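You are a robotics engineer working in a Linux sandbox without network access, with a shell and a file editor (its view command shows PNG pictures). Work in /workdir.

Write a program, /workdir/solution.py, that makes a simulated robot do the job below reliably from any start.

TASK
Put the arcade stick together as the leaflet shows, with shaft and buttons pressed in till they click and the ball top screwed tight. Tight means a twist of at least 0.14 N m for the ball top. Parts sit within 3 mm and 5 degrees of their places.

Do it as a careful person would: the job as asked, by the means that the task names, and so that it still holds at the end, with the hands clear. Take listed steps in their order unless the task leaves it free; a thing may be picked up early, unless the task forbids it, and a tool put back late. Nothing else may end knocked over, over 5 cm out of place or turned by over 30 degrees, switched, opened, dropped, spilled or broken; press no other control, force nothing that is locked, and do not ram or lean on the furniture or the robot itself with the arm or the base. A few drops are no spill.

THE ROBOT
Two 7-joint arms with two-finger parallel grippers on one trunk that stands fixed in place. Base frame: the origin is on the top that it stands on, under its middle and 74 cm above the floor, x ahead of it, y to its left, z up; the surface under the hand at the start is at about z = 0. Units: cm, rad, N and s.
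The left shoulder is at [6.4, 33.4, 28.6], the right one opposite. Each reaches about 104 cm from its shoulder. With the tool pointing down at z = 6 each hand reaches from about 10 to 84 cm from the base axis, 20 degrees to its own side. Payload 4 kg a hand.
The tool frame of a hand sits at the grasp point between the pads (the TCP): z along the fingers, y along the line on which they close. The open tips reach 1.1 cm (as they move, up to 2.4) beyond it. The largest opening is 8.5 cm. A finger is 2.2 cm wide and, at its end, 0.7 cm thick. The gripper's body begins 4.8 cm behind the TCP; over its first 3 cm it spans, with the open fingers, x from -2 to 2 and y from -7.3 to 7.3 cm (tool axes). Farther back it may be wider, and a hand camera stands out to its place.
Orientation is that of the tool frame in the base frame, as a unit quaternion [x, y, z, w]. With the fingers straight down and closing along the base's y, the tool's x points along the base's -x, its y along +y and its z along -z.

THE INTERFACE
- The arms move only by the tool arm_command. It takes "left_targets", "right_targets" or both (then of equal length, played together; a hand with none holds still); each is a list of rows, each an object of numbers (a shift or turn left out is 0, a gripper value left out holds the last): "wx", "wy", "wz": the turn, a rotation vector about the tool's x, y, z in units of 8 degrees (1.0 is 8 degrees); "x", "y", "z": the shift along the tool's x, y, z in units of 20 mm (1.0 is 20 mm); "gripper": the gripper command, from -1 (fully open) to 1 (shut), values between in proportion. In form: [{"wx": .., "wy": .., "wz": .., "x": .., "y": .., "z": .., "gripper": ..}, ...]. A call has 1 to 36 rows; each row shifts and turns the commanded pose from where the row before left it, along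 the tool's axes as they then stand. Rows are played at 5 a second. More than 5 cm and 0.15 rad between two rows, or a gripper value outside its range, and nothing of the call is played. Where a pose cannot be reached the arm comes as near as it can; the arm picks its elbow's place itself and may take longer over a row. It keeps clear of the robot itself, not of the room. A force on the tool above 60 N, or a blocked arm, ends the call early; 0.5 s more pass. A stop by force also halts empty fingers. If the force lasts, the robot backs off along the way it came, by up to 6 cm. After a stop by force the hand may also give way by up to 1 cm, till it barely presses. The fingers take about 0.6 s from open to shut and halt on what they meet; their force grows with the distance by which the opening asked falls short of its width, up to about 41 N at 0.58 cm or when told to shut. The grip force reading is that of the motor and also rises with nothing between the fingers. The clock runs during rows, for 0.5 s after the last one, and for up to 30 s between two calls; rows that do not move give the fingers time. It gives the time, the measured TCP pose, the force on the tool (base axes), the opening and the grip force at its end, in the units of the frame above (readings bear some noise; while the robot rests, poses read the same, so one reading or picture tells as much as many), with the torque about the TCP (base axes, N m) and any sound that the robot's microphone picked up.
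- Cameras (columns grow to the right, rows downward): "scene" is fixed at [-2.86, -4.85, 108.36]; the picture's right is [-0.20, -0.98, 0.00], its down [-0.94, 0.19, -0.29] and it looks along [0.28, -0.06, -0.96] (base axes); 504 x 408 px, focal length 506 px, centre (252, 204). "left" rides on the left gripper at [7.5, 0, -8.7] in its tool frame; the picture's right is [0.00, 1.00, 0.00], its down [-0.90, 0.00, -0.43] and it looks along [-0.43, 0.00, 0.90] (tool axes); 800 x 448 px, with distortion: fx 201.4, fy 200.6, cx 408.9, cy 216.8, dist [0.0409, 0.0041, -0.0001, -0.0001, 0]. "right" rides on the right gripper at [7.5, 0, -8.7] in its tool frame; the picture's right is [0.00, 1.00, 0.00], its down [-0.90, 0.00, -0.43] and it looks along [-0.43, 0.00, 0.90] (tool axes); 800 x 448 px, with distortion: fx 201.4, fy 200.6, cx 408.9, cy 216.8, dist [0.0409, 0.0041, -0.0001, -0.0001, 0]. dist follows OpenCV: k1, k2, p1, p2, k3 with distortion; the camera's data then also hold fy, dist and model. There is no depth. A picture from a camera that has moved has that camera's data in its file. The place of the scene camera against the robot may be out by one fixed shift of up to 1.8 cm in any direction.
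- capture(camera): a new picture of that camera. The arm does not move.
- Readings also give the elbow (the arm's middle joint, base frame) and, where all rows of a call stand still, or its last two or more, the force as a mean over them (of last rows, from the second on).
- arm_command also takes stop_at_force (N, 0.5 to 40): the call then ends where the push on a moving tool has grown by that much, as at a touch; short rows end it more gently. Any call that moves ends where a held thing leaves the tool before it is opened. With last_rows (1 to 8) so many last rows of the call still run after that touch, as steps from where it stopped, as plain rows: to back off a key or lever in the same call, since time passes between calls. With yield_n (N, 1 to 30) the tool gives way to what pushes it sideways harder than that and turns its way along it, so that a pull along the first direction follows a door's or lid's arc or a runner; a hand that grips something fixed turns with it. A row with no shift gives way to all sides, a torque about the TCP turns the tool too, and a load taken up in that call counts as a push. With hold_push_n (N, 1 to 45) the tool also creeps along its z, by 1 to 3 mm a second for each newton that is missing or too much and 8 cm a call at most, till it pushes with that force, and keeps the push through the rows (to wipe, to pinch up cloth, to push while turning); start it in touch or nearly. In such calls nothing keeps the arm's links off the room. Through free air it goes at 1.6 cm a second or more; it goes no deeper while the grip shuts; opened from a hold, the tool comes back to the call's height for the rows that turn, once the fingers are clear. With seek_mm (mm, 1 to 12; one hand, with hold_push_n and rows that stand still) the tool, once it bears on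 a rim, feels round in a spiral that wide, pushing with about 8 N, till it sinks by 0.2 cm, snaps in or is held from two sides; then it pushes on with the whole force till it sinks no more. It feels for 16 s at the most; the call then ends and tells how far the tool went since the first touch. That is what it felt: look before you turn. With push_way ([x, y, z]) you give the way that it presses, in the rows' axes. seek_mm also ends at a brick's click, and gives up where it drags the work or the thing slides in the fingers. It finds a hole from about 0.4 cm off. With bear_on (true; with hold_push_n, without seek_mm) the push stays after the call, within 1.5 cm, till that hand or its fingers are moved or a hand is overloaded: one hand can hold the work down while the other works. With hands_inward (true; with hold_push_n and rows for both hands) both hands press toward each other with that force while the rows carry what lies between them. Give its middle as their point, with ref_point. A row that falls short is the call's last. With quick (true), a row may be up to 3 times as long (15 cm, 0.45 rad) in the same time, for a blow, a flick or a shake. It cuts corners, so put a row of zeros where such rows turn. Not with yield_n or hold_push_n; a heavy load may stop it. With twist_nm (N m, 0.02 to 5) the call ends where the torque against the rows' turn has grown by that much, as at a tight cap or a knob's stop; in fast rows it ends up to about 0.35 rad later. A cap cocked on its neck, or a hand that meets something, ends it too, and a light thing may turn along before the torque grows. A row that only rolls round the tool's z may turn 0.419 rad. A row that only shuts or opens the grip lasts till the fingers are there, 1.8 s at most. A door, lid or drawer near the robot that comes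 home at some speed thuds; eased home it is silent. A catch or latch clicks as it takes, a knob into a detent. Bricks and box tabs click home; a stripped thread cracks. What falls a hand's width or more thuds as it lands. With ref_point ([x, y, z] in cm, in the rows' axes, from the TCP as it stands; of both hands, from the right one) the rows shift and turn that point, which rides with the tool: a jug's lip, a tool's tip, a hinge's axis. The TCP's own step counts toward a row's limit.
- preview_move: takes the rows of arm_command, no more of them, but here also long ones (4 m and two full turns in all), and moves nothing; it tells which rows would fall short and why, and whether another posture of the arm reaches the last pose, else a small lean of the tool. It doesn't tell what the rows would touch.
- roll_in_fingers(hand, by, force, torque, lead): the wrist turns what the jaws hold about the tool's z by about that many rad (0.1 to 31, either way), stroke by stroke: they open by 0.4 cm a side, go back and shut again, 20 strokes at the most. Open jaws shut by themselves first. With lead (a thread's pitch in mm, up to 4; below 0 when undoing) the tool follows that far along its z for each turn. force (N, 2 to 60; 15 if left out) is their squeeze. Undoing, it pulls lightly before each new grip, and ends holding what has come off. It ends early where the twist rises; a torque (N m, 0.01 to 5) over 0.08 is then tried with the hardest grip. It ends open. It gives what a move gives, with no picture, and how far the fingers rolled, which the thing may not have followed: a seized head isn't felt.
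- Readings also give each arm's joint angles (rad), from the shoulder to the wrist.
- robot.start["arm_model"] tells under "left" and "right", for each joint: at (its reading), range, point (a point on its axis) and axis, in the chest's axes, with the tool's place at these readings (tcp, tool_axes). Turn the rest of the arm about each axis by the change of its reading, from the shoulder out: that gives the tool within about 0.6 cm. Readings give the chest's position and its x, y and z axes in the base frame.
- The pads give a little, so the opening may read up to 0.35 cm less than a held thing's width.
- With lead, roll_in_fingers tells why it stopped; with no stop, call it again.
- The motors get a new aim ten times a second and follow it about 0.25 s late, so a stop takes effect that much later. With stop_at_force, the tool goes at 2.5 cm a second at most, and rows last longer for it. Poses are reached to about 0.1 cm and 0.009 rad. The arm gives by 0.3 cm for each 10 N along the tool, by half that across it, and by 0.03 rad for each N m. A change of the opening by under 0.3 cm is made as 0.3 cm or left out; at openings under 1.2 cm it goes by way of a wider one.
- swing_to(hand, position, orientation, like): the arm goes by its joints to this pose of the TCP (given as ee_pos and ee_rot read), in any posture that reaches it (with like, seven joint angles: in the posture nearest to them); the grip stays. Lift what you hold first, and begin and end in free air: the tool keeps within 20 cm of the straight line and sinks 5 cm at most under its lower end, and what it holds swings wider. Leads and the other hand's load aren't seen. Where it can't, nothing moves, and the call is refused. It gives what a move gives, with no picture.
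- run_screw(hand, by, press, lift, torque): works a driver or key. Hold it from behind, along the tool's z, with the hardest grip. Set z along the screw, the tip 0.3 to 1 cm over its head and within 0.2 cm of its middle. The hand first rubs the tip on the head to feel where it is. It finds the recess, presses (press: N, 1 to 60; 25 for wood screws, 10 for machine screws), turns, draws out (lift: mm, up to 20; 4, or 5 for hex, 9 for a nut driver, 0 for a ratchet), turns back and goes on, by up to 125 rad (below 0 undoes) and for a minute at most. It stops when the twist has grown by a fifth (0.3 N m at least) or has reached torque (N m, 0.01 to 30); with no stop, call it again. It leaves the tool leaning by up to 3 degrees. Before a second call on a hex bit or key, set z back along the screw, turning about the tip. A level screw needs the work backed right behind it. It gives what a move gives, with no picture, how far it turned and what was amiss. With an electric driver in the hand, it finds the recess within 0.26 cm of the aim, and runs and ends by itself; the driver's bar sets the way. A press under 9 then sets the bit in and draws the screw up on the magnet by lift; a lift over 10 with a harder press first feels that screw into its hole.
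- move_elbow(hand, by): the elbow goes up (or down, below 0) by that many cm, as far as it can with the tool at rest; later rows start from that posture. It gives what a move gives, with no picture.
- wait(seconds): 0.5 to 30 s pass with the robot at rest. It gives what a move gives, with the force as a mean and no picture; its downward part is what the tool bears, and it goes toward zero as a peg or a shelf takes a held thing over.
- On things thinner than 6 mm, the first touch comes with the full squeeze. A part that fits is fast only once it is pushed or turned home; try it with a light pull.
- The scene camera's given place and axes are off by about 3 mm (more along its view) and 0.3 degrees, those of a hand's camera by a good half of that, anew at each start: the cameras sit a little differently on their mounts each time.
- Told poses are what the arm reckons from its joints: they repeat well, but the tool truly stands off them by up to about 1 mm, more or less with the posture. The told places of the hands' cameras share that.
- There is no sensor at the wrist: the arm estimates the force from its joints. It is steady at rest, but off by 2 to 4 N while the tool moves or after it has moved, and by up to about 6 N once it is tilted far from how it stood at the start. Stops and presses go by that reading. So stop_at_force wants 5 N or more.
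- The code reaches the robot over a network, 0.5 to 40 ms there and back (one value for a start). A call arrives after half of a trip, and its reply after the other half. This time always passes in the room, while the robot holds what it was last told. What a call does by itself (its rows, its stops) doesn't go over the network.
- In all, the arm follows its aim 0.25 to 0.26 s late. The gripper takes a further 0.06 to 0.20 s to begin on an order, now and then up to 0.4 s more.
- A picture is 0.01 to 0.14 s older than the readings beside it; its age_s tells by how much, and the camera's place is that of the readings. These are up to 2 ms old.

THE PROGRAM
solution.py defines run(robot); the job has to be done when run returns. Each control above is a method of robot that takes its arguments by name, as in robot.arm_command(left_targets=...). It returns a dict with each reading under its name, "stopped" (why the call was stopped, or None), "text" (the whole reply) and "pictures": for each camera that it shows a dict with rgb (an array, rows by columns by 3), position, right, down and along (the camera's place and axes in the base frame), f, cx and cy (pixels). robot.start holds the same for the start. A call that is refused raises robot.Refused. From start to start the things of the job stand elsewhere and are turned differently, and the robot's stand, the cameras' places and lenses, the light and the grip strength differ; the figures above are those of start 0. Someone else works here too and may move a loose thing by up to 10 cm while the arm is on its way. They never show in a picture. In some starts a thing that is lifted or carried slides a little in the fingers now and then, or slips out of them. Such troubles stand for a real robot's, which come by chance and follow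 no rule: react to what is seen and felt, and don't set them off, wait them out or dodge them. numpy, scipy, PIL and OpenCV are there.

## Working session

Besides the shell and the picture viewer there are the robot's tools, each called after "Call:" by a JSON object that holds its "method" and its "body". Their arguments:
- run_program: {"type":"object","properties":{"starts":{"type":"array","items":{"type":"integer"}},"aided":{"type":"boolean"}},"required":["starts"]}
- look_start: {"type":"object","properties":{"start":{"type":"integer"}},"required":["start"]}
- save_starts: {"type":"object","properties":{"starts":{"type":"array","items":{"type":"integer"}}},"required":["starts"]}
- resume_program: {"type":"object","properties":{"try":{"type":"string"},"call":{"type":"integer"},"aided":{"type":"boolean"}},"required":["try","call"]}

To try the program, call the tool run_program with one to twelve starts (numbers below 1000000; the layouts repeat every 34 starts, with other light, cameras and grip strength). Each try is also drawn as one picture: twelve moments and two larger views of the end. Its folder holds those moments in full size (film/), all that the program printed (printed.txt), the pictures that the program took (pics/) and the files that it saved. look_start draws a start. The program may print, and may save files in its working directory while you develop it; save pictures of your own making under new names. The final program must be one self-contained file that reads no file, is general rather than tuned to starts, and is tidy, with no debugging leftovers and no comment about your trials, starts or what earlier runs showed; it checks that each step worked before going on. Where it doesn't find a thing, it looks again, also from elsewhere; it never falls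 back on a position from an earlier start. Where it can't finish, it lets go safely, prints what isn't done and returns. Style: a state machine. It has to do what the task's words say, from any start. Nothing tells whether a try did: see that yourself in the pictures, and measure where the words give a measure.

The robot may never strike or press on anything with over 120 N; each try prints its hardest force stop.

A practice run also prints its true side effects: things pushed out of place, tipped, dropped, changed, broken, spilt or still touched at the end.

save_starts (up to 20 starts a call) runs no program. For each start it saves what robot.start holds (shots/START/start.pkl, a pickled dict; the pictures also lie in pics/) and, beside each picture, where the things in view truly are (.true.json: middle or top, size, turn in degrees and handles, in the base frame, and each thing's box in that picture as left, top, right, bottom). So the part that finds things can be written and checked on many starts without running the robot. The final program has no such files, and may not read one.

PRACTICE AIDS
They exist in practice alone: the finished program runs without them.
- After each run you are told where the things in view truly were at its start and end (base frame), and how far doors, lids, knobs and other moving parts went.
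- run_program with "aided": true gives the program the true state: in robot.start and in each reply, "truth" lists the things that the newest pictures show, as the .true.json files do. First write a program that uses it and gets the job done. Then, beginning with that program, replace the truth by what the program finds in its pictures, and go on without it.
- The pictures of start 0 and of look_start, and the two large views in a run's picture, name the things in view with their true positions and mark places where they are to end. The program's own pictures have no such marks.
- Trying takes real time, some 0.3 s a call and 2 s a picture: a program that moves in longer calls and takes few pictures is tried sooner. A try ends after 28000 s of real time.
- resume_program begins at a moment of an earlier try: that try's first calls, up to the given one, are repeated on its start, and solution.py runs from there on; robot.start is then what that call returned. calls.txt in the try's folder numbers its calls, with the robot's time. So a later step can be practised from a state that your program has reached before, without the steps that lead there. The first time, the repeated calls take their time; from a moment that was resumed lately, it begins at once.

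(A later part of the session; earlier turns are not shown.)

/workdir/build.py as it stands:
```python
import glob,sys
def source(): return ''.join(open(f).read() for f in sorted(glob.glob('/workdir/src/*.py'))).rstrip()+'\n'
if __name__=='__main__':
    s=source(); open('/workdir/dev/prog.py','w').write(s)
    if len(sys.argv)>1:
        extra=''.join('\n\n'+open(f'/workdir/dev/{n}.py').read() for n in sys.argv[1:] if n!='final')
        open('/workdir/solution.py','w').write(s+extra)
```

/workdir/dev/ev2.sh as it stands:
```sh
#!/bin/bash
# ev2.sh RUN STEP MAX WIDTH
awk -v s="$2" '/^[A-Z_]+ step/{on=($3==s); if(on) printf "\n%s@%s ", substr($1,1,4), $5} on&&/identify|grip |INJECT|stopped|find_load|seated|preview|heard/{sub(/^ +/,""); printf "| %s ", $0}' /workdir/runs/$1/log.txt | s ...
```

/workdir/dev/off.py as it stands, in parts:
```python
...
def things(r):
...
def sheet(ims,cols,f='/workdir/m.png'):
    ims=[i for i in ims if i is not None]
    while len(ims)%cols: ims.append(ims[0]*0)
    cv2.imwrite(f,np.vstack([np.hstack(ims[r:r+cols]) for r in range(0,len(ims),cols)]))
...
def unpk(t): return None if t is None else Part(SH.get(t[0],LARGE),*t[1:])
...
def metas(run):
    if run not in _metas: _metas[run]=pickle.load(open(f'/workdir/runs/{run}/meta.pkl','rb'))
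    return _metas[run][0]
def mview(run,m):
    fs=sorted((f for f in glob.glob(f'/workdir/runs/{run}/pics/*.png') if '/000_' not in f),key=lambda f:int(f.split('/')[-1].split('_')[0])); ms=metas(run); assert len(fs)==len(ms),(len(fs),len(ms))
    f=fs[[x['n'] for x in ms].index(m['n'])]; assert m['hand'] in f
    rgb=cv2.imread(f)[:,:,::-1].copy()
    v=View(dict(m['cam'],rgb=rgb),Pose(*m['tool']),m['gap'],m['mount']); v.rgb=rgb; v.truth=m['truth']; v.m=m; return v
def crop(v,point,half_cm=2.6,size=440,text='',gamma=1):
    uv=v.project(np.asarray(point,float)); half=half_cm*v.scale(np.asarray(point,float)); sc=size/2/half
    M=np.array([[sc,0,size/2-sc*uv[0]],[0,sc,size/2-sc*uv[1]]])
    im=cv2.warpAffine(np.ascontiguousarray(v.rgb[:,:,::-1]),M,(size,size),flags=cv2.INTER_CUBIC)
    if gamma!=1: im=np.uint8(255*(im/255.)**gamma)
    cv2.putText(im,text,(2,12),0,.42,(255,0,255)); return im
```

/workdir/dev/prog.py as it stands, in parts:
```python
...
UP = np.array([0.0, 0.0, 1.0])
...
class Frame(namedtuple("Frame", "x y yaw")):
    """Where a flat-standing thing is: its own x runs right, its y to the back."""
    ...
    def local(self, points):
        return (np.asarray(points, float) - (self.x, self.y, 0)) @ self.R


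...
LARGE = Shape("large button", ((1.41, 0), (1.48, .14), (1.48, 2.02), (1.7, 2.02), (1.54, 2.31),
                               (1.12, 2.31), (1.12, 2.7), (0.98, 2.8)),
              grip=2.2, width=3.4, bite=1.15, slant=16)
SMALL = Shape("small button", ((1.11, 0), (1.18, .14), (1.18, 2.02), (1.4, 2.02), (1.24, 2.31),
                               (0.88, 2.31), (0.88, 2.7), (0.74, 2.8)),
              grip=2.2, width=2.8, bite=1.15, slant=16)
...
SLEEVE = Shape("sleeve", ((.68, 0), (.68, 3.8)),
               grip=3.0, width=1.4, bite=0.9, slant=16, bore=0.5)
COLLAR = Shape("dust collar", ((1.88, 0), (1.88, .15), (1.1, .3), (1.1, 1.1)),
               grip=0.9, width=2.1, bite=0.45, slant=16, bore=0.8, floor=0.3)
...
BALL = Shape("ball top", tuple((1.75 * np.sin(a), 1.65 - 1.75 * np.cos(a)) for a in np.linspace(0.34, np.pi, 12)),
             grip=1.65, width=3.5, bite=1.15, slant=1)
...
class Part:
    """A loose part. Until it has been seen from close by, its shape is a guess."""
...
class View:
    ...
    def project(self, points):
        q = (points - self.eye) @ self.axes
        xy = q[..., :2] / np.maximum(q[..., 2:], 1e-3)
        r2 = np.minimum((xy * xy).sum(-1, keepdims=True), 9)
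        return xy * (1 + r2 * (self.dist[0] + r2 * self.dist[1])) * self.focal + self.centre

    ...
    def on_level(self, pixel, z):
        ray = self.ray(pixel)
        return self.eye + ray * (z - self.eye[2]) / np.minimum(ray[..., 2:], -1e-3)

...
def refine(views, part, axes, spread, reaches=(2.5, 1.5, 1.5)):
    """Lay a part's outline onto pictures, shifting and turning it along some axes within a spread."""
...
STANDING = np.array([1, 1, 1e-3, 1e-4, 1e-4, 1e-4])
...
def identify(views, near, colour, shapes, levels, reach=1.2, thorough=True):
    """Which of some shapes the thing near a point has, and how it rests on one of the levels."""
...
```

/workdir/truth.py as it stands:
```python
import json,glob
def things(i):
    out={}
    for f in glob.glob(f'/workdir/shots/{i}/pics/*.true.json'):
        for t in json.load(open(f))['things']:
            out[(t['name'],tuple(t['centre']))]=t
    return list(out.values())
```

Call:
{"method": "run_program", "body": {"starts": [53,54,59,60,61,96,97,98,99,100,101,75], "aided": true}}

```text
start 53: the program ran to its end; ended at 669 s after 370 calls; force stops 0; side effects: none; picture: runs/026_start53/film.png
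truly, at the start (base frame, cm): shaft sleeve middle [47.4, -6.6, 1.9], turned -6.0 degrees; dust collar middle [31.1, 31.3, 0.6], turned 126.0 degrees; large arcade button middle [31.2, -40.7, 1.4], turned -80.0 degrees; large arcade button middle [42.0, -41.5, 1.4], turned -180.0 degrees; large arcade button middle [16.8, -56.2, 1.4], turned -72.0 degrees; large arcade button middle [21.0, -38.1, 1.4], turned 17.0 degrees; large arcade button middle [14.9, -22.6, 1.4], turned 146.0 degrees; large arcade button middle [46.1, -59.4, 1.4], turned 64.0 degrees; large arcade button middle [47.2, -35.4, 1.4], turned -172.0 degrees; large arcade button middle [31.4, -52.5, 1.4], turned -166.0 degrees; small arcade button middle [21.9, 4.7, 1.4], turned -94.0 degrees; small arcade button middle [18.5, 19.6, 1.4], turned 123.0 degrees; lever shaft middle [43.4, 20.4, 4.5], turned 95.0 degrees; ball top middle [30.7, 11.1, 1.7], turned 84.0 degrees; leaflet middle [62.5, -11.3, 13.3], turned -92.0 degrees; arcade stick case middle [33.5, -13.6, 2.9], turned -90.0 degrees
truly, at the end (base frame, cm): shaft sleeve middle [32.3, -4.4, 7.7], turned 43.0 degrees; dust collar middle [32.2, -4.3, 6.4], turned 81.0 degrees; large arcade button middle [29.9, -20.6, 5.2], turned -8.0 degrees; large arcade button middle [34.1, -16.5, 5.2], turned -131.0 degrees; large arcade button middle [28.5, -12.4, 5.2], turned -40.0 degrees; large arcade button middle [33.4, -24.7, 5.2], turned 90.0 degrees; large arcade button middle [34.1, -20.6, 5.2], turned 39.0 degrees; large arcade button middle [29.9, -16.5, 5.2], turned 139.0 degrees; large arcade button middle [32.7, -12.4, 5.2], turned -132.0 degrees; large arcade button middle [29.2, -24.7, 5.2], turned -106.0 degrees; small arcade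 button middle [40.3, -20.4, 5.2], turned -139.0 degrees; small arcade button middle [40.3, -24.4, 5.2], turned 64.0 degrees; ball top middle [32.3, -4.4, 11.4], turned -13.0 degrees; leaflet middle [62.5, -11.3, 13.3], turned -92.0 degrees; peg board middle [41.0, 14.7, 1.3], turned -85.0 degrees; arcade stick case middle [33.5, -13.6, 2.9], turned -90.0 degrees
The arcade stick is put together.
fitted 14 sim 669 real 2465 0sur 2cho 2ins 2aim 4rec 4cho 4ins 4rec 4cho 4ins 5set

start 54: the program ran to its end; ended at 685 s after 388 calls; force stops 0; side effects: none; picture: runs/026_start54/film.png
truly, at the start (base frame, cm): shaft sleeve middle [16.4, 17.7, 1.9], turned 26.0 degrees; dust collar middle [17.1, 36.1, 0.6], turned -101.0 degrees; large arcade button middle [37.3, -35.3, 1.4], turned -71.0 degrees; large arcade button middle [10.9, -22.8, 1.4], turned 53.0 degrees; large arcade button middle [28.1, -15.8, 1.4], turned 119.0 degrees; large arcade button middle [47.4, 4.0, 1.4], turned -69.0 degrees; large arcade button middle [15.9, -3.2, 1.4], turned 125.0 degrees; large arcade button middle [45.2, -14.2, 1.4], turned 14.0 degrees; large arcade button middle [15.4, 6.3, 1.4], turned -55.0 degrees; large arcade button middle [17.7, -14.1, 1.4], turned 6.0 degrees; small arcade button middle [51.0, 34.5, 1.4], turned -31.0 degrees; small arcade button middle [48.6, 20.8, 1.4], turned 123.0 degrees; lever shaft middle [41.0, 40.2, 4.5], turned 87.0 degrees; ball top middle [29.6, 54.4, 1.7], turned 99.0 degrees; leaflet middle [62.4, 6.4, 13.3], turned -90.0 degrees; peg board middle [37.7, 34.9, 1.3], turned -93.0 degrees
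truly, at the end (base frame, cm): shaft sleeve middle [32.3, 15.6, 7.7], turned 15.0 degrees; dust collar middle [32.4, 15.6, 6.4], turned -142.0 degrees; large arcade button middle [29.9, -0.6, 5.2], turned -10.0 degrees; large arcade button middle [29.2, -4.7, 5.2], turned 32.0 degrees; large arcade button middle [34.1, -0.6, 5.2], turned 89.0 degrees; large arcade button middle [29.9, 3.5, 5.2], turned -24.0 degrees; large arcade button middle [28.5, 7.6, 5.2], turned 108.0 degrees; large arcade button middle [33.4, -4.7, 5.2], turned 11.0 degrees; large arcade button middle [32.7, 7.6, 5.2], turned -71.0 degrees; large arcade button middle [34.1, 3.5, 5.2], turned 10.0 degrees; small arcade button middle [40.3, -0.4, 5.2], turned -81.0 degrees; small arcade button middle [40.3, -4.4, 5.2], turned -175.0 degrees; ball top middle [32.3, 15.6, 11.4], turned -51.0 degrees; peg board middle [37.8, 34.9, 1.3], turned -93.0 degrees
The arcade stick is put together.
fitted 14 sim 685 real 2508 0sur 3aim 6aim 9set 12set

start 59: the program ran to its end; ended at 661 s after 366 calls; force stops 0; side effects: none; picture: runs/026_start59/film.png
truly, at the start (base frame, cm): shaft sleeve middle [42.3, 15.7, 1.9], turned 26.0 degrees; dust collar middle [24.5, 23.0, 1.6], turned 64.0 degrees; large arcade button middle [48.9, -15.9, 1.4], turned 21.0 degrees; large arcade button middle [46.9, -24.5, 1.4], turned -39.0 degrees; large arcade button middle [19.8, -22.0, 1.4], turned 84.0 degrees; large arcade button middle [54.5, -37.4, 1.4], turned 5.0 degrees; large arcade button middle [25.6, -43.5, 1.4], turned 172.0 degrees; large arcade button middle [23.4, -29.6, 1.4], turned -59.0 degrees; large arcade button middle [39.9, -35.7, 1.4], turned -179.0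 degrees; small arcade button middle [42.4, 24.1, 1.4], turned 75.0 degrees; small arcade button middle [33.5, 38.8, 1.4], turned -116.0 degrees; lever shaft middle [32.5, 30.8, 4.5], turned 86.0 degrees; ball top middle [47.4, 9.1, 1.7], turned 75.0 degrees; arcade stick case middle [33.5, -3.6, 2.9], turned -90.0 degrees; peg board middle [29.2, 25.5, 1.3], turned -94.0 degrees; leaflet middle [62.7, -9.0, 13.3], turned -89.0 degrees
truly, at the end (base frame, cm): shaft sleeve middle [32.4, 5.6, 7.7], turned 15.0 degrees; dust collar middle [32.3, 5.6, 6.4], turned 50.0 degrees; large arcade button middle [29.9, -10.6, 5.2], turned 52.0 degrees; large arcade button middle [29.2, -14.7, 5.2], turned 3.0 degrees; large arcade button middle [28.5, -2.4, 5.2], turned -115.0 degrees; large arcade button middle [29.9, -6.5, 5.2], turned 97.0 degrees; large arcade button middle [34.1, -10.6, 5.2], turned 8.0 degrees; large arcade button middle [33.4, -14.7, 5.2], turned -129.0 degrees; large arcade button middle [32.7, -2.4, 5.2], turned -35.0 degrees; large arcade button middle [34.1, -6.5, 5.2], turned -103.0 degrees; small arcade button middle [40.3, -10.4, 5.2], turned 32.0 degrees; small arcade button middle [40.3, -14.4, 5.2], turned 122.0 degrees; lever shaft middle [32.3, 5.6, 7.1], turned -27.0 degrees; ball top middle [32.3, 5.6, 11.4], turned -82.0 degrees; peg board middle [29.1, 25.5, 1.3], turned -94.0 degrees; leaflet middle [62.7, -9.0, 13.3], turned -89.0 degrees
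The arcade stick is put together.
fitted 14 sim 661 real 2305 0sur 0aim 8set

start 60: the program ran to its end; ended at 726 s after 412 calls; force stops 0; side effects: none; picture: runs/026_start60/film.png
truly, at the start (base frame, cm): shaft sleeve middle [14.1, 19.7, 1.9], turned -155.0 degrees; dust collar middle [21.9, 41.4, 0.6], turned -27.0 degrees; large arcade button middle [13.2, -22.3, 1.4], turned -7.0 degrees; large arcade button middle [21.0, -31.6, 1.4], turned 118.0 degrees; large arcade button middle [40.6, -29.0, 1.4], turned -127.0 degrees; large arcade button middle [9.1, -3.9, 1.4], turned 73.0 degrees; large arcade button middle [34.9, -18.0, 1.4], turned 128.0 degrees; large arcade button middle [8.5, -13.1, 1.4], turned -17.0 degrees; large arcade button middle [32.8, -31.7, 1.4], turned 125.0 degrees; large arcade button middle [32.9, -40.3, 1.4], turned -120.0 degrees; small arcade button middle [6.4, 24.9, 1.4], turned 50.0 degrees; small arcade button middle [32.8, 40.4, 1.4], turned -113.0 degrees; lever shaft middle [31.8, 33.4, 4.5], turned 100.0 degrees; ball top middle [40.6, 29.0, 1.7], turned -16.0 degrees; leaflet middle [54.2, 1.3, 13.3], turned -88.0 degrees; arcade stick case middle [28.5, 1.4, 2.9], turned -90.0 degrees
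truly, at the end (base frame, cm): shaft sleeve middle [27.3, 10.7, 7.7], turned -171.0 degrees; dust collar middle [27.2, 10.7, 6.4], turned -99.0 degrees; large arcade button middle [27.7, 2.6, 5.2], turned -101.0 degrees; large arcade button middle [24.2, -9.7, 5.2], turned 162.0 degrees; large arcade button middle [29.1, -5.6, 5.2], turned -112.0 degrees; large arcade button middle [24.9, -1.5, 5.2], turned 102.0 degrees; large arcade button middle [23.5, 2.6, 5.2], turned -146.0 degrees; large arcade button middle [28.4, -9.7, 5.2], turned 72.0 degrees; large arcade button middle [24.9, -5.6, 5.2], turned 170.0 degrees; large arcade button middle [29.1, -1.5, 5.2], turned -95.0 degrees; small arcade button middle [35.3, -5.4, 5.2], turned 19.0 degrees; small arcade button middle [35.3, -9.4, 5.2], turned 168.0 degrees; ball top middle [27.3, 10.6, 11.4], turned -113.0 degrees; arcade stick case middle [28.5, 1.4, 2.9], turned -90.0 degrees; peg board middle [29.8, 27.5, 1.3], turned -81.0 degrees; leaflet middle [54.2, 1.3, 13.3], turned -88.0 degrees
The arcade stick is put together.
fitted 14 sim 726 real 2589 0sur 0set 2aim 2set 2aim 8cho 8ins 8aim 9set

start 61: the program ran to its end; ended at 664 s after 373 calls; force stops 0; side effects: none; picture: runs/026_start61/film.png
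truly, at the start (base frame, cm): shaft sleeve middle [31.3, 6.8, 1.9], turned -124.0 degrees; dust collar middle [36.3, 12.5, 1.6], turned 9.0 degrees; large arcade button middle [39.4, -33.0, 1.4], turned 159.0 degrees; large arcade button middle [17.0, -27.2, 1.4], turned 46.0 degrees; large arcade button middle [21.7, -37.0, 1.4], turned -152.0 degrees; large arcade button middle [13.9, -11.3, 1.4], turned -8.0 degrees; large arcade button middle [32.1, -33.8, 1.4], turned 114.0 degrees; large arcade button middle [47.6, -36.3, 1.4], turned -55.0 degrees; large arcade button middle [52.4, -45.1, 1.4], turned -97.0 degrees; large arcade button middle [40.8, -40.8, 1.4], turned -65.0 degrees; small arcade button middle [18.3, 18.4, 1.4], turned -74.0 degrees; small arcade button middle [26.6, 5.3, 1.4], turned 72.0 degrees; lever shaft middle [44.5, 22.8, 4.5], turned 86.0 degrees; ball top middle [17.9, 8.2, 1.7], turned -132.0 degrees; leaflet middle [60.3, -9.7, 13.3], turned -85.0 degrees; arcade stick case middle [33.5, -13.6, 2.9], turned -90.0 degrees
truly, at the end (base frame, cm): shaft sleeve middle [32.3, -4.4, 7.7], turned -140.0 degrees; dust collar middle [32.3, -4.4, 6.4], turned -7.0 degrees; large arcade button middle [29.9, -20.6, 5.2], turned -169.0 degrees; large arcade button middle [29.2, -24.7, 5.2], turned -11.0 degrees; large arcade button middle [34.1, -20.6, 5.2], turned -79.0 degrees; large arcade button middle [29.9, -16.5, 5.2], turned 5.0 degrees; large arcade button middle [28.5, -12.4, 5.2], turned 40.0 degrees; large arcade button middle [33.4, -24.7, 5.2], turned -41.0 degrees; large arcade button middle [32.7, -12.4, 5.2], turned -57.0 degrees; large arcade button middle [34.1, -16.5, 5.2], turned -18.0 degrees; small arcade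 button middle [40.3, -20.4, 5.2], turned -139.0 degrees; small arcade button middle [40.3, -24.4, 5.2], turned 69.0 degrees; lever shaft middle [32.3, -4.4, 7.1], turned -44.0 degrees; ball top middle [32.3, -4.4, 11.4], turned 40.0 degrees; peg board middle [41.1, 17.5, 1.3], turned -94.0 degrees; leaflet middle [60.3, -9.7, 13.3], turned -85.0 degrees
The arcade stick is put together.
fitted 14 sim 664 real 2258 0sur 4set 9set

start 96: the program ran to its end; ended at 703 s after 399 calls; force stops 0; side effects: none; picture: runs/026_start96/film.png
truly, at the start (base frame, cm): shaft sleeve middle [46.5, 28.9, 1.9], turned 140.0 degrees; dust collar middle [10.6, 19.0, 0.6], turned -72.0 degrees; large arcade button middle [47.0, -5.0, 1.4], turned -11.0 degrees; large arcade button middle [13.1, 7.7, 1.4], turned 41.0 degrees; large arcade button middle [57.0, -19.7, 1.4], turned 139.0 degrees; large arcade button middle [38.4, -38.1, 1.4], turned -179.0 degrees; large arcade button middle [8.6, -13.5, 1.4], turned 128.0 degrees; large arcade button middle [23.7, -13.0, 1.4], turned 78.0 degrees; large arcade button middle [41.7, -22.4, 1.4], turned -67.0 degrees; large arcade button middle [18.2, -25.8, 1.4], turned -62.0 degrees; small arcade button middle [46.7, 12.9, 1.4], turned -90.0 degrees; small arcade button middle [20.7, 36.0, 1.4], turned 47.0 degrees; lever shaft middle [33.3, 43.4, 4.5], turned 111.0 degrees; ball top middle [33.3, 31.1, 2.7], turned -101.0 degrees; peg board middle [32.5, 37.2, 1.3], turned -69.0 degrees; arcade stick case middle [33.5, 6.4, 2.9], turned -90.0 degrees
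truly, at the end (base frame, cm): shaft sleeve middle [32.3, 15.6, 7.7], turned 113.0 degrees; dust collar middle [32.3, 15.6, 6.4], turned -102.0 degrees; large arcade button middle [29.9, -0.6, 5.2], turned 34.0 degrees; large arcade button middle [34.1, 3.5, 5.2], turned -21.0 degrees; large arcade button middle [28.5, 7.6, 5.2], turned 107.0 degrees; large arcade button middle [33.4, -4.7, 5.2], turned -178.0 degrees; large arcade button middle [34.1, -0.6, 5.2], turned -126.0 degrees; large arcade button middle [29.9, 3.5, 5.2], turned 90.0 degrees; large arcade button middle [32.7, 7.6, 5.2], turned -27.0 degrees; large arcade button middle [29.2, -4.7, 5.2], turned -51.0 degrees; small arcade button middle [40.3, -0.4, 5.2], turned -50.0 degrees; small arcade button middle [40.3, -4.4, 5.2], turned -26.0 degrees; ball top middle [32.3, 15.6, 11.4], turned -116.0 degrees; peg board middle [32.5, 37.2, 1.3], turned -69.0 degrees; leaflet middle [61.2, 12.2, 13.3], turned -91.0 degrees
The arcade stick is put together.
fitted 14 sim 703 real 2407 0sur 0set 0aim 1set 2cho 2ins 2aim 3aim 4aim

start 97: the program ran to its end; ended at 662 s after 366 calls; force stops 0; side effects: none; picture: runs/026_start97/film.png
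truly, at the start (base frame, cm): shaft sleeve middle [44.4, 17.6, 2.9], turned 106.0 degrees; dust collar middle [43.5, 23.7, 1.6], turned -42.0 degrees; large arcade button middle [38.8, -32.4, 1.4], turned 177.0 degrees; large arcade button middle [18.5, -21.6, 1.4], turned 155.0 degrees; large arcade button middle [30.3, -43.9, 1.4], turned 133.0 degrees; large arcade button middle [25.0, -25.7, 1.4], turned -156.0 degrees; large arcade button middle [46.2, -22.6, 1.4], turned 150.0 degrees; large arcade button middle [37.2, -23.2, 1.4], turned -154.0 degrees; large arcade button middle [39.8, -39.0, 1.4], turned -96.0 degrees; large arcade button middle [15.9, -38.4, 1.4], turned 126.0 degrees; small arcade button middle [41.1, 37.0, 1.4], turned 49.0 degrees; small arcade button middle [47.7, 6.0, 1.4], turned 123.0 degrees; lever shaft middle [45.6, 29.8, 4.5], turned 91.0 degrees; ball top middle [23.7, 19.1, 1.7], turned 55.0 degrees; peg board middle [42.7, 24.2, 1.3], turned -89.0 degrees; leaflet middle [62.4, -3.6, 13.3], turned -90.0 degrees
truly, at the end (base frame, cm): shaft sleeve middle [32.3, 5.6, 7.7], turned 71.0 degrees; dust collar middle [32.4, 5.5, 6.4], turned -68.0 degrees; large arcade button middle [32.7, -2.4, 5.2], turned -136.0 degrees; large arcade button middle [34.1, -6.5, 5.2], turned -108.0 degrees; large arcade button middle [34.1, -10.6, 5.2], turned -164.0 degrees; large arcade button middle [33.4, -14.7, 5.2], turned -152.0 degrees; large arcade button middle [28.5, -2.4, 5.2], turned 55.0 degrees; large arcade button middle [29.9, -6.5, 5.2], turned -122.0 degrees; large arcade button middle [29.9, -10.6, 5.2], turned -36.0 degrees; large arcade button middle [29.2, -14.7, 5.2], turned -168.0 degrees; small arcade button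 middle [40.3, -10.4, 5.2], turned -10.0 degrees; small arcade button middle [40.3, -14.4, 5.2], turned -163.0 degrees; lever shaft middle [32.3, 5.6, 7.1], turned -17.0 degrees; ball top middle [32.3, 5.6, 11.4], turned -69.0 degrees; peg board middle [42.6, 24.2, 1.3], turned -89.0 degrees
The arcade stick is put together.
fitted 14 sim 662 real 2443 0sur 9set

start 98: the program ran to its end; ended at 703 s after 401 calls; force stops 0; side effects: none; picture: runs/026_start98/film.png
truly, at the start (base frame, cm): shaft sleeve middle [13.5, 12.3, 1.9], turned -102.0 degrees; dust collar middle [33.9, 16.4, 1.6], turned 76.0 degrees; large arcade button middle [43.9, -45.4, 1.4], turned 175.0 degrees; large arcade button middle [44.7, -38.0, 1.4], turned 96.0 degrees; large arcade button middle [20.4, -38.8, 1.4], turned -101.0 degrees; large arcade button middle [13.6, 1.7, 1.4], turned -36.0 degrees; large arcade button middle [11.6, -24.9, 1.4], turned -157.0 degrees; large arcade button middle [45.6, -25.4, 1.4], turned -15.0 degrees; large arcade button middle [27.2, -43.6, 1.4], turned 69.0 degrees; large arcade button middle [11.0, -16.3, 1.4], turned -56.0 degrees; small arcade button middle [23.2, 18.9, 1.4], turned -123.0 degrees; small arcade button middle [56.6, 28.9, 1.4], turned -148.0 degrees; lever shaft middle [37.6, 27.0, 4.5], turned 90.0 degrees; ball top middle [30.0, 38.2, 1.7], turned -164.0 degrees; leaflet middle [61.8, -0.2, 13.3], turned -88.0 degrees; arcade stick case middle [33.5, -3.6, 2.9], turned -90.0 degrees
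truly, at the end (base frame, cm): shaft sleeve middle [32.3, 5.6, 7.7], turned -133.0 degrees; dust collar middle [32.3, 5.6, 6.4], turned 76.0 degrees; large arcade button middle [29.9, -10.6, 5.2], turned -123.0 degrees; large arcade button middle [29.2, -14.7, 5.2], turned 144.0 degrees; large arcade button middle [34.1, -10.6, 5.2], turned -26.0 degrees; large arcade button middle [29.9, -6.5, 5.2], turned -65.0 degrees; large arcade button middle [28.5, -2.4, 5.2], turned 147.0 degrees; large arcade button middle [33.4, -14.7, 5.2], turned 11.0 degrees; large arcade button middle [32.7, -2.4, 5.2], turned 145.0 degrees; large arcade button middle [34.1, -6.5, 5.2], turned 33.0 degrees; small arcade button middle [40.3, -10.4, 5.2], turned -168.0 degrees; small arcade button middle [40.3, -14.4, 5.2], turned -136.0 degrees; ball top middle [32.3, 5.6, 11.4], turned 163.0 degrees; peg board middle [34.5, 21.6, 1.3], turned -91.0 degrees
The arcade stick is put together.
fitted 14 sim 703 real 2525 0sur 2cho 2ins 2aim 4set 6set 13set

start 99: the program ran to its end; ended at 783 s after 445 calls; force stops 0; side effects: none; picture: runs/026_start99/film.png
truly, at the start (base frame, cm): shaft sleeve middle [40.7, 5.1, 1.9], turned 71.0 degrees; dust collar middle [22.4, 9.6, 0.6], turned -79.0 degrees; large arcade button middle [32.4, -45.5, 1.4], turned -75.0 degrees; large arcade button middle [24.6, -40.9, 1.4], turned -109.0 degrees; large arcade button middle [35.6, -37.9, 1.4], turned 16.0 degrees; large arcade button middle [14.5, -41.9, 1.4], turned -115.0 degrees; large arcade button middle [49.0, -17.6, 1.4], turned -112.0 degrees; large arcade button middle [40.0, -44.6, 1.4], turned 5.0 degrees; large arcade button middle [51.6, -53.3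, 1.4], turned -159.0 degrees; large arcade button middle [48.6, -30.7, 1.4], turned 29.0 degrees; small arcade button middle [60.0, 10.0, 1.4], turned 113.0 degrees; small arcade button middle [28.0, 22.9, 1.4], turned 54.0 degrees; lever shaft middle [40.3, 23.0, 4.5], turned 93.0 degrees; ball top middle [47.5, -8.2, 1.7], turned -46.0 degrees; leaflet middle [62.7, -15.7, 13.3], turned -90.0 degrees; arcade stick case middle [33.5, -13.6, 2.9], turned -90.0 degrees
truly, at the end (base frame, cm): shaft sleeve middle [32.4, -4.4, 7.7], turned 57.0 degrees; dust collar middle [32.3, -4.3, 6.4], turned -80.0 degrees; large arcade button middle [29.9, -20.6, 5.2], turned -11.0 degrees; large arcade button middle [34.1, -16.5, 5.2], turned -3.0 degrees; large arcade button middle [34.1, -20.6, 5.2], turned 46.0 degrees; large arcade button middle [29.9, -16.5, 5.2], turned -39.0 degrees; large arcade button middle [28.5, -12.4, 5.2], turned -117.0 degrees; large arcade button middle [33.4, -24.7, 5.2], turned 37.0 degrees; large arcade button middle [32.7, -12.4, 5.2], turned -97.0 degrees; large arcade button middle [29.2, -24.7, 5.2], turned -79.0 degrees; small arcade button middle [40.3, -20.4, 5.2], turned 63.0 degrees; small arcade button middle [40.3, -24.4, 5.2], turned -6.0 degrees; ball top middle [32.3, -4.4, 11.4], turned -70.0 degrees; leaflet middle [62.7, -15.7, 13.3], turned -90.0 degrees; peg board middle [37.7, 17.3, 1.3], turned -87.0 degrees; arcade stick case middle [33.5, -13.6, 2.9], turned -90.0 degrees
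The arcade stick is put together.
fitted 14 sim 783 real 2718 0sur 0set 3set 7set 9aim 13set 13set 13set 13set

start 100: the program ran to its end; ended at 906 s after 524 calls; force stops 0; side effects: none; picture: runs/026_start100/film.png
truly, at the start (base frame, cm): shaft sleeve middle [46.5, -2.3, 1.9], turned -99.0 degrees; dust collar middle [16.0, 20.4, 0.6], turned 161.0 degrees; large arcade button middle [22.2, -27.3, 1.4], turned 30.0 degrees; large arcade button middle [51.6, -42.8, 1.4], turned 91.0 degrees; large arcade button middle [10.0, -21.5, 1.4], turned -138.0 degrees; large arcade button middle [43.3, -45.6, 1.4], turned 160.0 degrees; large arcade button middle [48.8, -14.1, 1.4], turned 18.0 degrees; large arcade button middle [28.0, -45.2, 1.4], turned 19.0 degrees; large arcade button middle [16.8, -18.1, 1.4], turned 20.0 degrees; large arcade button middle [38.9, -30.7, 1.4], turned 57.0 degrees; small arcade button middle [15.3, 13.4, 1.4], turned -15.0 degrees; small arcade button middle [46.4, 33.4, 1.4], turned 101.0 degrees; lever shaft middle [40.2, 29.6, 4.5], turned 93.0 degrees; ball top middle [51.2, 18.1, 1.7], turned 134.0 degrees; leaflet middle [62.4, -8.6, 13.3], turned -90.0 degrees; arcade stick case middle [33.5, -8.6, 2.9], turned -90.0 degrees
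truly, at the end (base frame, cm): shaft sleeve middle [32.4, 0.7, 7.7], turned -119.0 degrees; dust collar middle [32.3, 0.6, 6.4], turned 131.0 degrees; large arcade button middle [29.9, -15.5, 5.2], turned 42.0 degrees; large arcade button middle [29.2, -19.6, 5.2], turned 136.0 degrees; large arcade button middle [34.1, -15.5, 5.2], turned -139.0 degrees; large arcade button middle [29.9, -11.4, 5.2], turned -154.0 degrees; large arcade button middle [28.5, -7.3, 5.2], turned 34.0 degrees; large arcade button middle [33.4, -19.6, 5.2], turned 77.0 degrees; large arcade button middle [32.7, -7.3, 5.2], turned 33.0 degrees; large arcade button middle [34.1, -11.4, 5.2], turned 71.0 degrees; small arcade button middle [40.3, -15.3, 5.2], turned -64.0 degrees; small arcade button middle [40.3, -19.3, 5.2], turned 102.0 degrees; lever shaft middle [32.3, 0.7, 7.1], turned -62.0 degrees; ball top middle [32.3, 0.7, 11.4], turned 15.0 degrees; peg board middle [37.4, 24.0, 1.3], turned -87.0 degrees; leaflet middle [62.4, -8.6, 13.3], turned -90.0 degrees
The arcade stick is put together.
fitted 14 sim 906 real 3019 0sur 0aim 2aim 4set 8aim 10los 10see 10sur 10cho 10ins 10cho 10ins 10cho 10ins 10aim 10gra 10car 10set 10cho 10ins 10aim 10gra 10car 10set 10los 10see 10sur 10cho 10ins 10cho 10ins 10cho 10ins 10rec 10cho 10ins 10aim 10gra 10car 10set 10cho 10ins 10aim 10gra 10car 10set 10cho 10ins 10aim 10gra 10car

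start 101: the program ran to its end; ended at 640 s after 356 calls; force stops 0; side effects: none; picture: runs/026_start101/film.png
truly, at the start (base frame, cm): shaft sleeve middle [43.7, 42.9, 1.9], turned -101.0 degrees; dust collar middle [52.5, 37.1, 0.6], turned -8.0 degrees; large arcade button middle [38.9, -34.1, 1.4], turned -21.0 degrees; large arcade button middle [26.6, -19.2, 1.4], turned -177.0 degrees; large arcade button middle [52.1, -28.7, 1.4], turned 48.0 degrees; large arcade button middle [47.5, -21.1, 1.4], turned -72.0 degrees; large arcade button middle [13.7, -15.1, 1.4], turned -1.0 degrees; large arcade button middle [38.3, -44.4, 1.4], turned -164.0 degrees; large arcade button middle [20.9, -23.3, 1.4], turned -85.0 degrees; large arcade button middle [47.2, -36.4, 1.4], turned -133.0 degrees; small arcade button middle [17.9, 1.7, 1.4], turned -104.0 degrees; small arcade button middle [31.3, 44.0, 1.4], turned -157.0 degrees; lever shaft middle [41.6, 35.3, 4.5], turned 96.0 degrees; ball top middle [33.6, 34.0, 2.7], turned -126.0 degrees; leaflet middle [58.7, 5.7, 13.3], turned -95.0 degrees; peg board middle [39.3, 29.5, 1.3], turned -84.0 degrees
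truly, at the end (base frame, cm): shaft sleeve middle [32.3, 10.6, 7.7], turned -158.0 degrees; dust collar middle [32.3, 10.5, 6.4], turned -52.0 degrees; large arcade button middle [32.7, 2.6, 5.2], turned 41.0 degrees; large arcade button middle [34.1, -1.5, 5.2], turned -164.0 degrees; large arcade button middle [28.5, 2.6, 5.2], turned -10.0 degrees; large arcade button middle [29.9, -1.5, 5.2], turned -14.0 degrees; large arcade button middle [34.1, -5.6, 5.2], turned 33.0 degrees; large arcade button middle [33.4, -9.7, 5.2], turned -169.0 degrees; large arcade button middle [29.9, -5.6, 5.2], turned -27.0 degrees; large arcade button middle [29.2, -9.7, 5.2], turned -87.0 degrees; small arcade button middle [40.3, -5.4, 5.2], turned -95.0 degrees; small arcade button middle [40.3, -9.4, 5.2], turned 162.0 degrees; ball top middle [32.3, 10.6, 11.4], turned 174.0 degrees; peg board middle [39.3, 29.5, 1.3], turned -84.0 degrees
The arcade stick is put together.
fitted 14 sim 640 real 2420 0sur 8cho 8ins 8aim

start 75: the program ran to its end; ended at 701 s after 391 calls; force stops 0; side effects: none; picture: runs/026_start75/film.png
truly, at the start (base frame, cm): shaft sleeve middle [2.5, 8.0, 2.9], turned -55.0 degrees; dust collar middle [-5.8, 18.5, 1.6], turned -99.0 degrees; large arcade button middle [12.7, -24.8, 1.4], turned -57.0 degrees; large arcade button middle [27.8, -39.1, 1.4], turned -138.0 degrees; large arcade button middle [50.3, -33.1, 1.4], turned -26.0 degrees; large arcade button middle [37.2, -26.6, 1.4], turned -105.0 degrees; large arcade button middle [47.1, -13.8, 1.4], turned 74.0 degrees; large arcade button middle [51.4, -22.9, 1.4], turned -40.0 degrees; large arcade button middle [38.7, -48.6, 1.4], turned 27.0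 degrees; large arcade button middle [43.0, -18.7, 1.4], turned -55.0 degrees; small arcade button middle [10.9, -13.2, 1.4], turned -99.0 degrees; small arcade button middle [19.8, 19.7, 1.4], turned -171.0 degrees; lever shaft middle [0.9, 21.8, 4.5], turned 133.0 degrees; ball top middle [5.7, 14.5, 2.7], turned 53.0 degrees; leaflet middle [50.2, 6.1, 13.3], turned -45.0 degrees; arcade stick case middle [26.2, -7.1, 2.9], turned -45.0 degrees
truly, at the end (base frame, cm): shaft sleeve middle [18.9, -1.5, 7.7], turned -101.0 degrees; dust collar middle [18.9, -1.5, 6.4], turned -140.0 degrees; large arcade button middle [24.8, -6.9, 5.2], turned -71.0 degrees; large arcade button middle [28.7, -8.8, 5.2], turned -147.0 degrees; large arcade button middle [31.6, -11.7, 5.2], turned -12.0 degrees; large arcade button middle [34.0, -15.1, 5.2], turned -89.0 degrees; large arcade button middle [21.8, -9.8, 5.2], turned 169.0 degrees; large arcade button middle [25.7, -11.8, 5.2], turned -10.0 degrees; large arcade button middle [28.6, -14.6, 5.2], turned 89.0 degrees; large arcade button middle [31.0, -18.0, 5.2], turned -41.0 degrees; small arcade button middle [35.8, -7.1, 5.2], turned -64.0 degrees; small arcade button middle [38.7, -10.0, 5.2], turned 147.0 degrees; lever shaft middle [18.9, -1.5, 7.1], turned 87.0 degrees; ball top middle [18.9, -1.5, 11.4], turned -52.0 degrees; leaflet middle [50.2, 6.1, 13.3], turned -45.0 degrees
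The arcade stick is put together.
fitted 14 sim 701 real 2482 0sur 2cho 2ins 2aim 2set 2cho 2ins 2aim 11ali 11car 11set 11car 11ali
```

```bash
cd /workdir; cat runs/026_*/log.txt | grep -o "heard: [a-z ,]*" | sort | uniq -c; for r in runs/026_*; do grep " roll " $r/log.txt | sed -E 's/.*\} //' | cut -c1-170 | tr '\n' '#' | sed -E 's/the fingers rolled/R/g' | cut -c1-420; echo; done | head -4; echo; dev/ev2.sh 026_start100 10 40 210; echo; dev/ev2.sh 026_start75 11 30 230
```

```text
    132 heard: snap
fingers rolled: 15.882 | strokes: 6#fingers rolled: 12.566 | strokes: 5#fingers rolled: 8.744 | strokes: 5 | stopped: the twist at the wrist rose to the torque asked for#fingers rolled: 0.035 | strokes: 2 | stopped: the twist at the wrist rose to the torque asked for#

fingers rolled: 14.835 | strokes: 6#fingers rolled: 12.566 | strokes: 5#fingers rolled: 10.577 | strokes: 6 | stopped: the twist at the wrist rose to the torque asked for#fingers rolled: 0.035 | strokes: 2 | stopped: the twist at the wrist rose to the torque asked for#


INSP@289 | left cost 0.3 p[40.13 29.63 7.63] yp[75. 0.] 
AIM@292 | left cost 0.3 p[40.13 29.6 7.63] yp[75. 0.] 
CARR@299 | 301 385.1 arm_ l n12 p[39.59 16.4 14.96] y54.9/0.0/0.2 F[1 0 0] g0.00  7  the held thing left the tool; the commanded pose is now the measured one 
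LOST@301 
INSP@335 | left cost 20.4 p[34.86 22.09 3.83] yp[51. -30.] 
AIM@338 | left cost 19.0 p[34.85 22.1 3.83] yp[51. -30.] 
SET_@344 
INSP@349 | left cost 32.5 p[4.05 -10.37 2.83] yp[6. 10.] 
AIM@353 | left cost 32.1 p[4.06 -10.35 2.83] yp[5. 10.] 
SET_@359 | 361 477.6 arm_ l n19 p[4.09 -10.27 14.38] y5.2/10.0/-0.2 F[0 -1 -1] g0.00  4  the held thing left the tool; the commanded pose is now the measured one 
LOST@361 
INSP@395 | 396 preview n29 left hand would fall short: row 13, 14, 15, 16, 17, 18, 19, 20 (row 13: the arm would meet the robot's body; short by 2.0 cm and 0.122 rad; another posture of the arm reaches the last
RECO@396 
INSP@397 | left cost 41.3 p[7.01 -9.82 2.87] yp[-175. -25.] 
AIM@400 | left cost 40.8 p[6.83 -9.91 2.87] yp[-173. -25.] 
SET_@406 
INSP@414 | right cost 31.1 p[4.52 14.63 2.83] yp[134. 10.] 
AIM@418 | right cost 30.6 p[4.56 14.51 2.82] yp[134. 10.] 
SET_@424 
INSP@429 | right cost 9.1 p[44.86 -31.78 2.85] yp[91. 30.] 
AIM@432 | right cost 8.3 p[44.89 -31.74 2.84] yp[91. 30.] 
ALIG@441 | foot [3.71 0. 4.98]->[3.76 -0.24 4.91] slant -59.9->-60.2 s0.63 ~  err[-0.12 -0.08 0.04] tilt 3 
INSE@443 | 447 607.8 arm_ r n4 p[30.61 2.4 9.3 ] y-45.7/-61.2/0.0 F[-3 -4 22] g0.88 {'hold_push_n': 25} heard: snap 

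INSP@297 | black sleeve mid[2.3 7.42 1.9 ] ax[-0. -0. 1.] s0.82~ shaft sleeve err[-0.2 -0.58 -1. ] tilt 0 | right cost 2.0 p[2.43 7.66 4.51] yp[-120. -10.] 
AIM@300 | black sleeve mid[2.08 7.11 1.9 ] ax[-0. 0. 1.] s0.63~ shaft sleeve err[-0.42 -0.89 -1. ] tilt 0 | right cost 2.0 p[2.21 7.34 4.51] yp[-120. -10.] 
ALIG@308 | foot [0.56 0. 4.48]->[0.73 0.08 4.48] slant -10.2->-10.3 s0.68 ~ shaft sleeve err[-0.65 -0.46 -1.04] tilt 0 
INSE@309 | 312 396.9 arm_ r n22 p[19.01 -1.45 14.04] y-149.8/-10.2/0.2 F[-1 0 2] g1.32 sf7  9  | 313 400.6 arm_ r n4 p[19.11 -1.34 13.22] y-149.8/-10.2/0.2 F[0 0 0] g1.32 {'hold_push_n': 10, 'seek_mm': 4} the right tool went since
ALIG@315 | foot [0.73 0.08 4.48]->[0.87 0.08 4.3 ] slant -10.3->-24.2 s0.71 ~ shaft sleeve err[-0.84 -0.59 -0.93] tilt 3 
SET_@316 
INSP@321 | black sleeve mid[48.08 -22.7 1.9 ] ax[0. -0. 1.] s0.69~ shaft sleeve err[-0.02 -0.1 -0. ] tilt 0 | right cost 0.3 p[48.08 -22.7 4.53] yp[165. 0.] 
AIM@324 | black sleeve mid[48.1 -22.66 1.9 ] ax[0. 0. 1.] s0.70~ shaft sleeve err[-0. -0.06 -0. ] tilt 0 | right cost 0.3 p[48.1 -22.66 4.53] yp[165. 0.] 
ALIG@332 | foot [-0.04 0. 4.63]->[-0.17 0.16 4.64] slant 0.0->0.4 s0.78 ~ shaft sleeve err[-0. -0.19 -0.04] tilt 0 
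CHEC@338 | refine: seated s0.53 dz -0.08 ~ shaft sleeve err[0.06 -0.15 -0.08] tilt 0 
```

```bash
cd /workdir/dev; cat > t48.py <<'E'
from off import *
import os
for run in sorted(os.path.basename(f) for f in glob.glob('/workdir/runs/02[256]_*')):
    ms=metas(run); T=[t for m in ms[:40] for t in m['truth'] or () if 'board' in t['name']]; B=[m['board'] for m in ms if m['board']]
    if not T: T=[t for t in things(int(run[9:])%34) if 'board' in t['name']]
    if not T or not B: print(run,'no',len(T),B[:1]); continue
    b=Frame(*B[0]); t=T[0]; print(run[4:],b.local(t['centre'])[:2].round(1),round((np.degrees(b.yaw)-t['yaw']+90)%180-90),end=' | ')
run='026_start75'; ms=[m for m in metas(run) if m['fitted']==11][:2]; b=Frame(*ms[0]['board']); print(b,b.local([2.5,8,0]))
vs=[mview(run,m) for m in ms]
for lv in (0,1):
    print(lv,[round(identify(v,np.array([2.3,7.5,2]),'black',[SLEEVE],[lv]).score,2) for v in ([vs[0]],[vs[1]],vs)])
sheet([crop(v,[2.5,8,2],7,500) for v in vs],2)
E
python t48.py; grep -n "def find_board" -B12 -A32 ../src/40_fixed.py
```

```text
start12 [-0.2 -0.2] 0 | start13 [-0.2  0.2] -1 | start14 [-0.2  0.3] 0 | start15 [-0.1 -0.2] 0 | start16 [-0.   0.2] -4 | start17 [-0.3 -0.2] -3 | start18 [-0.1  0.4] 2 | start2 [-0.2  0.3] 0 | start23 [-0.4 -0.2] 0 | start3 [-0.3  0. ] 0 | start4 [-0.5 -0. ] 0 | start7 [-0.4 -0.4] -2 | start41 [-0.2 -0.2] -2 | start47 [-0.2  0.2] 0 | start55 [-0.3 -0.4] 1 | start56 [-0.5  0.1] 1 | start57 [-0.4  0.2] 0 | start58 [0.1 0.1] -1 | start62 [ 0.1 -0.2] 0 | start63 [-0.5  0.4] -1 | start64 [-0.2 -0.1] 0 | start65 [0.  0.3] -3 | start66 [-0.3  0.1] -3 | start67 [-0.4 -0. ] -2 | start100 [-0.   0.1] -3 | start101 [-0.2 -0.4] -2 | start53 [-0.3  0.4] 0 | start54 [-0.6  0. ] 0 | start59 [-0.5  0.2] 0 | start60 [-0.2 -0.2] 0 | start61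 [-0.2  0.1] 0 | start75 [-0.9  0. ] -2 | start96 [-0.1  0.2] 0 | start97 [-0.2  0.4] -1 | start98 [ 0.2 -0.1] 0 | start99 [-0.3 -0.1] -3 | Frame(x=np.float64(3.0), y=np.float64(15.0), yaw=np.float64(5.436700619962337)) [ 4.91 -5.01  0.  ]
0 [np.float64(0.82), np.float64(0.79), np.float64(0.72)]
1 [np.float64(0.66), np.float64(0.61), np.float64(0.62)]
150-              for u, v, a in grid(span(-20, 20, 2), span(10, 30, 1.7), span(-0.3, 0.3, 0.15))]
151-    for step in (1.0, 0.5, 0.25, 0.1):
152-        best = frames[np.argmax(agreement(frames))]
153-        frames = [Frame(*(best + step * d * (1, 1, 0.06))) for d in grid(*[range(-2, 3)] * 3)]
154-    return best if agreement([best])[0] > 0.6 else None
155-
156-
157-def board_pattern(x, y):
158-    inside = (np.abs(x) < BOARD[0]) & (np.abs(y) < BOARD[1])
159-    return contrast(inside, (np.abs(x) < BOARD[0] + 2) & (np.abs(y) < BOARD[1] + 2) & ~inside)
160-
161-
162:def find_board(views, clears, table):
163-    """Seek the board, a patch redder than the table. Which way round it lies is left open."""
164-    points = plan_points(3, BOARD[2])
165-    total, count = np.zeros(points.shape[:2], np.float32), np.zeros(points.shape[:2], np.float32)
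166-    for view, clear in zip(views, clears):
167-        pixels = view.project(points)
168-        tint = np.log(view.sample(view.image, pixels) + 8) @ (1, -0.5, -0.5)
169-        shown = view.shows(pixels, clear) & (unit(view.eye - points)[..., 2] > 0.6)
170-        if shown.any():
171-            tint -= np.median(tint[shown])
172-            total += shown * np.clip(tint, 0, 0.2) * (tint < 0.7)
173-            count += shown
174-    on_table = cv2.fillConvexPoly(np.zeros(total.shape, np.uint8), np.int32((table - PLAN_ORIGIN) * 3), 1)
175-    plan = total / np.maximum(count, 1) * cv2.erode(on_table, np.ones((13, 13), np.uint8))
176-    _, board = best_match(plan, board_pattern, 13, 3, np.radians(np.arange(0, 180, 10)))
177-    score, board = best_match(plan, board_pattern, 13, 3, board.yaw + np.radians(np.arange(-6, 7, 1.5)))
178-    return board if score > 0.1 else None
179-
180-
```

View /workdir/m.png

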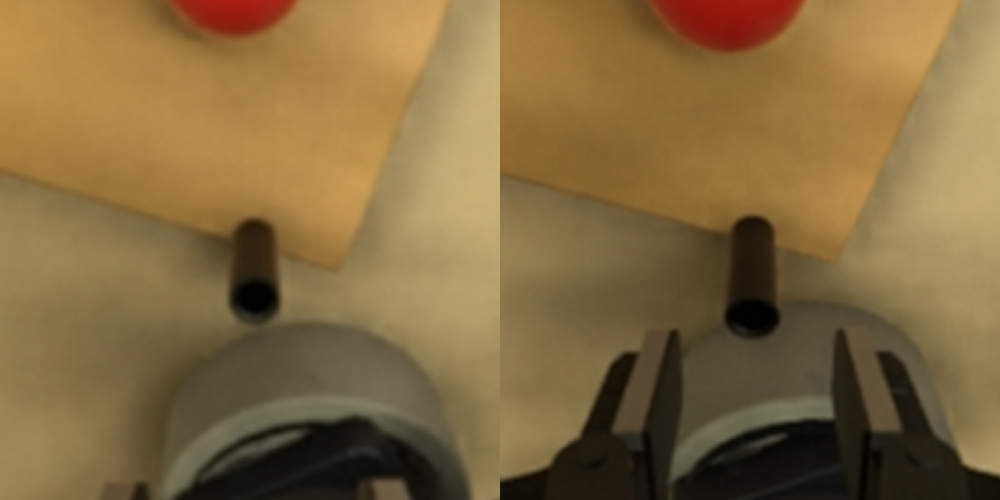

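```bash
cd /workdir/dev; cat > t49.py <<'E'
from off import *
import os
V=[]
for run in sorted(os.path.basename(f) for f in glob.glob('/workdir/runs/02[26]_*')):
    for step,name in ((11,'sleeve'),):
        ms=[m for m in metas(run) if m['fitted']==step and m['state'] in('INSPECT','AIM')]
        for a,b in zip(ms,ms[1:]):
            t=[t for t in b['truth'] or () if name in t['name']]
            if a['state']=='INSPECT' and b['state']=='AIM' and t and t[0]['tilt']<2: V.append((run,[mview(run,a),mview(run,b)],np.array(t[0]['centre']),t[0])); break
print(len(V),V[0][3])
for r,h in ((.68,3.8),(.65,3.8),(.62,3.8),(.65,3.75),(.68,3.7),(.71,3.8)):
    sh=replace(SLEEVE,profile=((r,0),(r,h)))
    S=np.array([[refine(vs,refine(vs,Part(sh,'black',vs[1].on_level(vs[1].project(c),c[2]+d)-1.9*UP,UP),np.eye(3),STANDING),np.eye(3),STANDING).score for d in (-1,0,1)] for run,vs,c,t in V])
    print(r,h,S.mean(0),(S.argmax(1)==1).mean(),S[[k for k,v in enumerate(V) if v[0].endswith('75')]])
E
python t49.py
```

```text
23 {'name': 'shaft sleeve', 'centre': [25.2, 17.1, 1.9], 'size': [1.4, 1.3, 3.8], 'yaw': -133.0, 'tilt': 0, 'foot_top_z': [0.0, 3.8]}
0.68 3.8 [0.75 0.71 0.47] 0.2608695652173913 [[0.7  0.62 0.39]]
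0.65 3.8 [0.72 0.81 0.61] 0.9130434782608695 [[0.75 0.77 0.42]]
0.62 3.8 [0.62 0.79 0.73] 0.782608695652174 [[0.69 0.8  0.57]]
0.65 3.75 [0.72 0.81 0.62] 0.8695652173913043 [[0.74 0.76 0.43]]
0.68 3.7 [0.75 0.73 0.48] 0.2608695652173913 [[0.71 0.63 0.4 ]]
0.71 3.8 [0.67 0.55 0.4 ] 0.08695652173913043 [[0.58 0.45 0.4 ]]
```

```bash
cd /workdir/dev; cat > t50.py <<'E'
from off import *
import os
def data(steps,name,n=24):
    V=[]
    for run in sorted(os.path.basename(f) for f in glob.glob('/workdir/runs/02[26]_*')):
        for step in steps:
            ms=[m for m in metas(run) if m['fitted']==step and m['state'] in('INSPECT','AIM')]
            for a,b in zip(ms,ms[1:]):
                p=unpk(b['part']); t=[t for t in b['truth'] or () if name in t['name'] and np.linalg.norm(p.middle-t['centre'])<1.5]
                if a['state']=='INSPECT' and b['state']=='AIM' and t and t[0]['tilt']<2: V.append(([mview(run,a),mview(run,b)],np.array(t[0]['centre']))); break
    return V[:n]
def test(V,sh,label):
    def fit(vs,c,d): return refine(vs,refine(vs,Part(sh,'black',vs[1].on_level(vs[1].project(c),c[2]+d)*(1,1,0)+UP*(round(c[2]-sh.height/2)+d),UP),np.eye(3),STANDING),np.eye(3),STANDING).score
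    S=np.array([[fit(vs,c,d) for d in (-1,0,1)] for vs,c in V]); print(label,len(V),S.mean(0),round((S.argmax(1)==1).mean(),2))
for steps,name,sh in (((12,),'collar',COLLAR),((0,),'small',SMALL),((1,),'small',SMALL),((2,),'large',LARGE),((3,),'large',LARGE),((5,),'large',LARGE)):
    V=data(steps,name)
    for d in (.03,0,-.03): test(V,replace(sh,profile=tuple((r+d,z) for r,z in sh.profile)),'%s %s %+.2f'%(name,steps,d))
V=data((13,),'ball')
for r in (1.74,1.71,1.68): P.BALL_RIM=r; test(V,BALL,'ball %.2f'%r)
E
python t50.py
```

```text
collar (12,) +0.03 23 [0.54 0.86 0.4 ] 1.0
collar (12,) +0.00 23 [0.48 0.84 0.45] 1.0
collar (12,) -0.03 23 [0.43 0.72 0.51] 0.91
small (0,) +0.03 24 [0.49 0.6  0.36] 0.92
small (0,) +0.00 24 [0.47 0.63 0.37] 1.0
small (0,) -0.03 24 [0.44 0.59 0.4 ] 1.0
small (1,) +0.03 24 [0.51 0.65 0.39] 1.0
small (1,) +0.00 24 [0.51 0.68 0.39] 1.0
small (1,) -0.03 24 [0.5  0.63 0.42] 1.0
large (2,) +0.03 24 [0.53 0.63 0.36] 0.88
large (2,) +0.00 24 [0.51 0.68 0.37] 0.96
large (2,) -0.03 24 [0.47 0.66 0.37] 0.88
large (3,) +0.03 24 [0.51 0.62 0.4 ] 0.83
large (3,) +0.00 24 [0.48 0.67 0.39] 0.96
large (3,) -0.03 24 [0.45 0.66 0.41] 1.0
large (5,) +0.03 23 [0.5  0.63 0.35] 0.96
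large (5,) +0.00 23 [0.49 0.69 0.35] 0.96
large (5,) -0.03 23 [0.46 0.67 0.38] 1.0
ball 1.74 23 [0.52 0.56 0.35] 0.7
ball 1.71 23 [0.47 0.7  0.34] 0.96
ball 1.68 23 [0.43 0.81 0.35] 1.0
```

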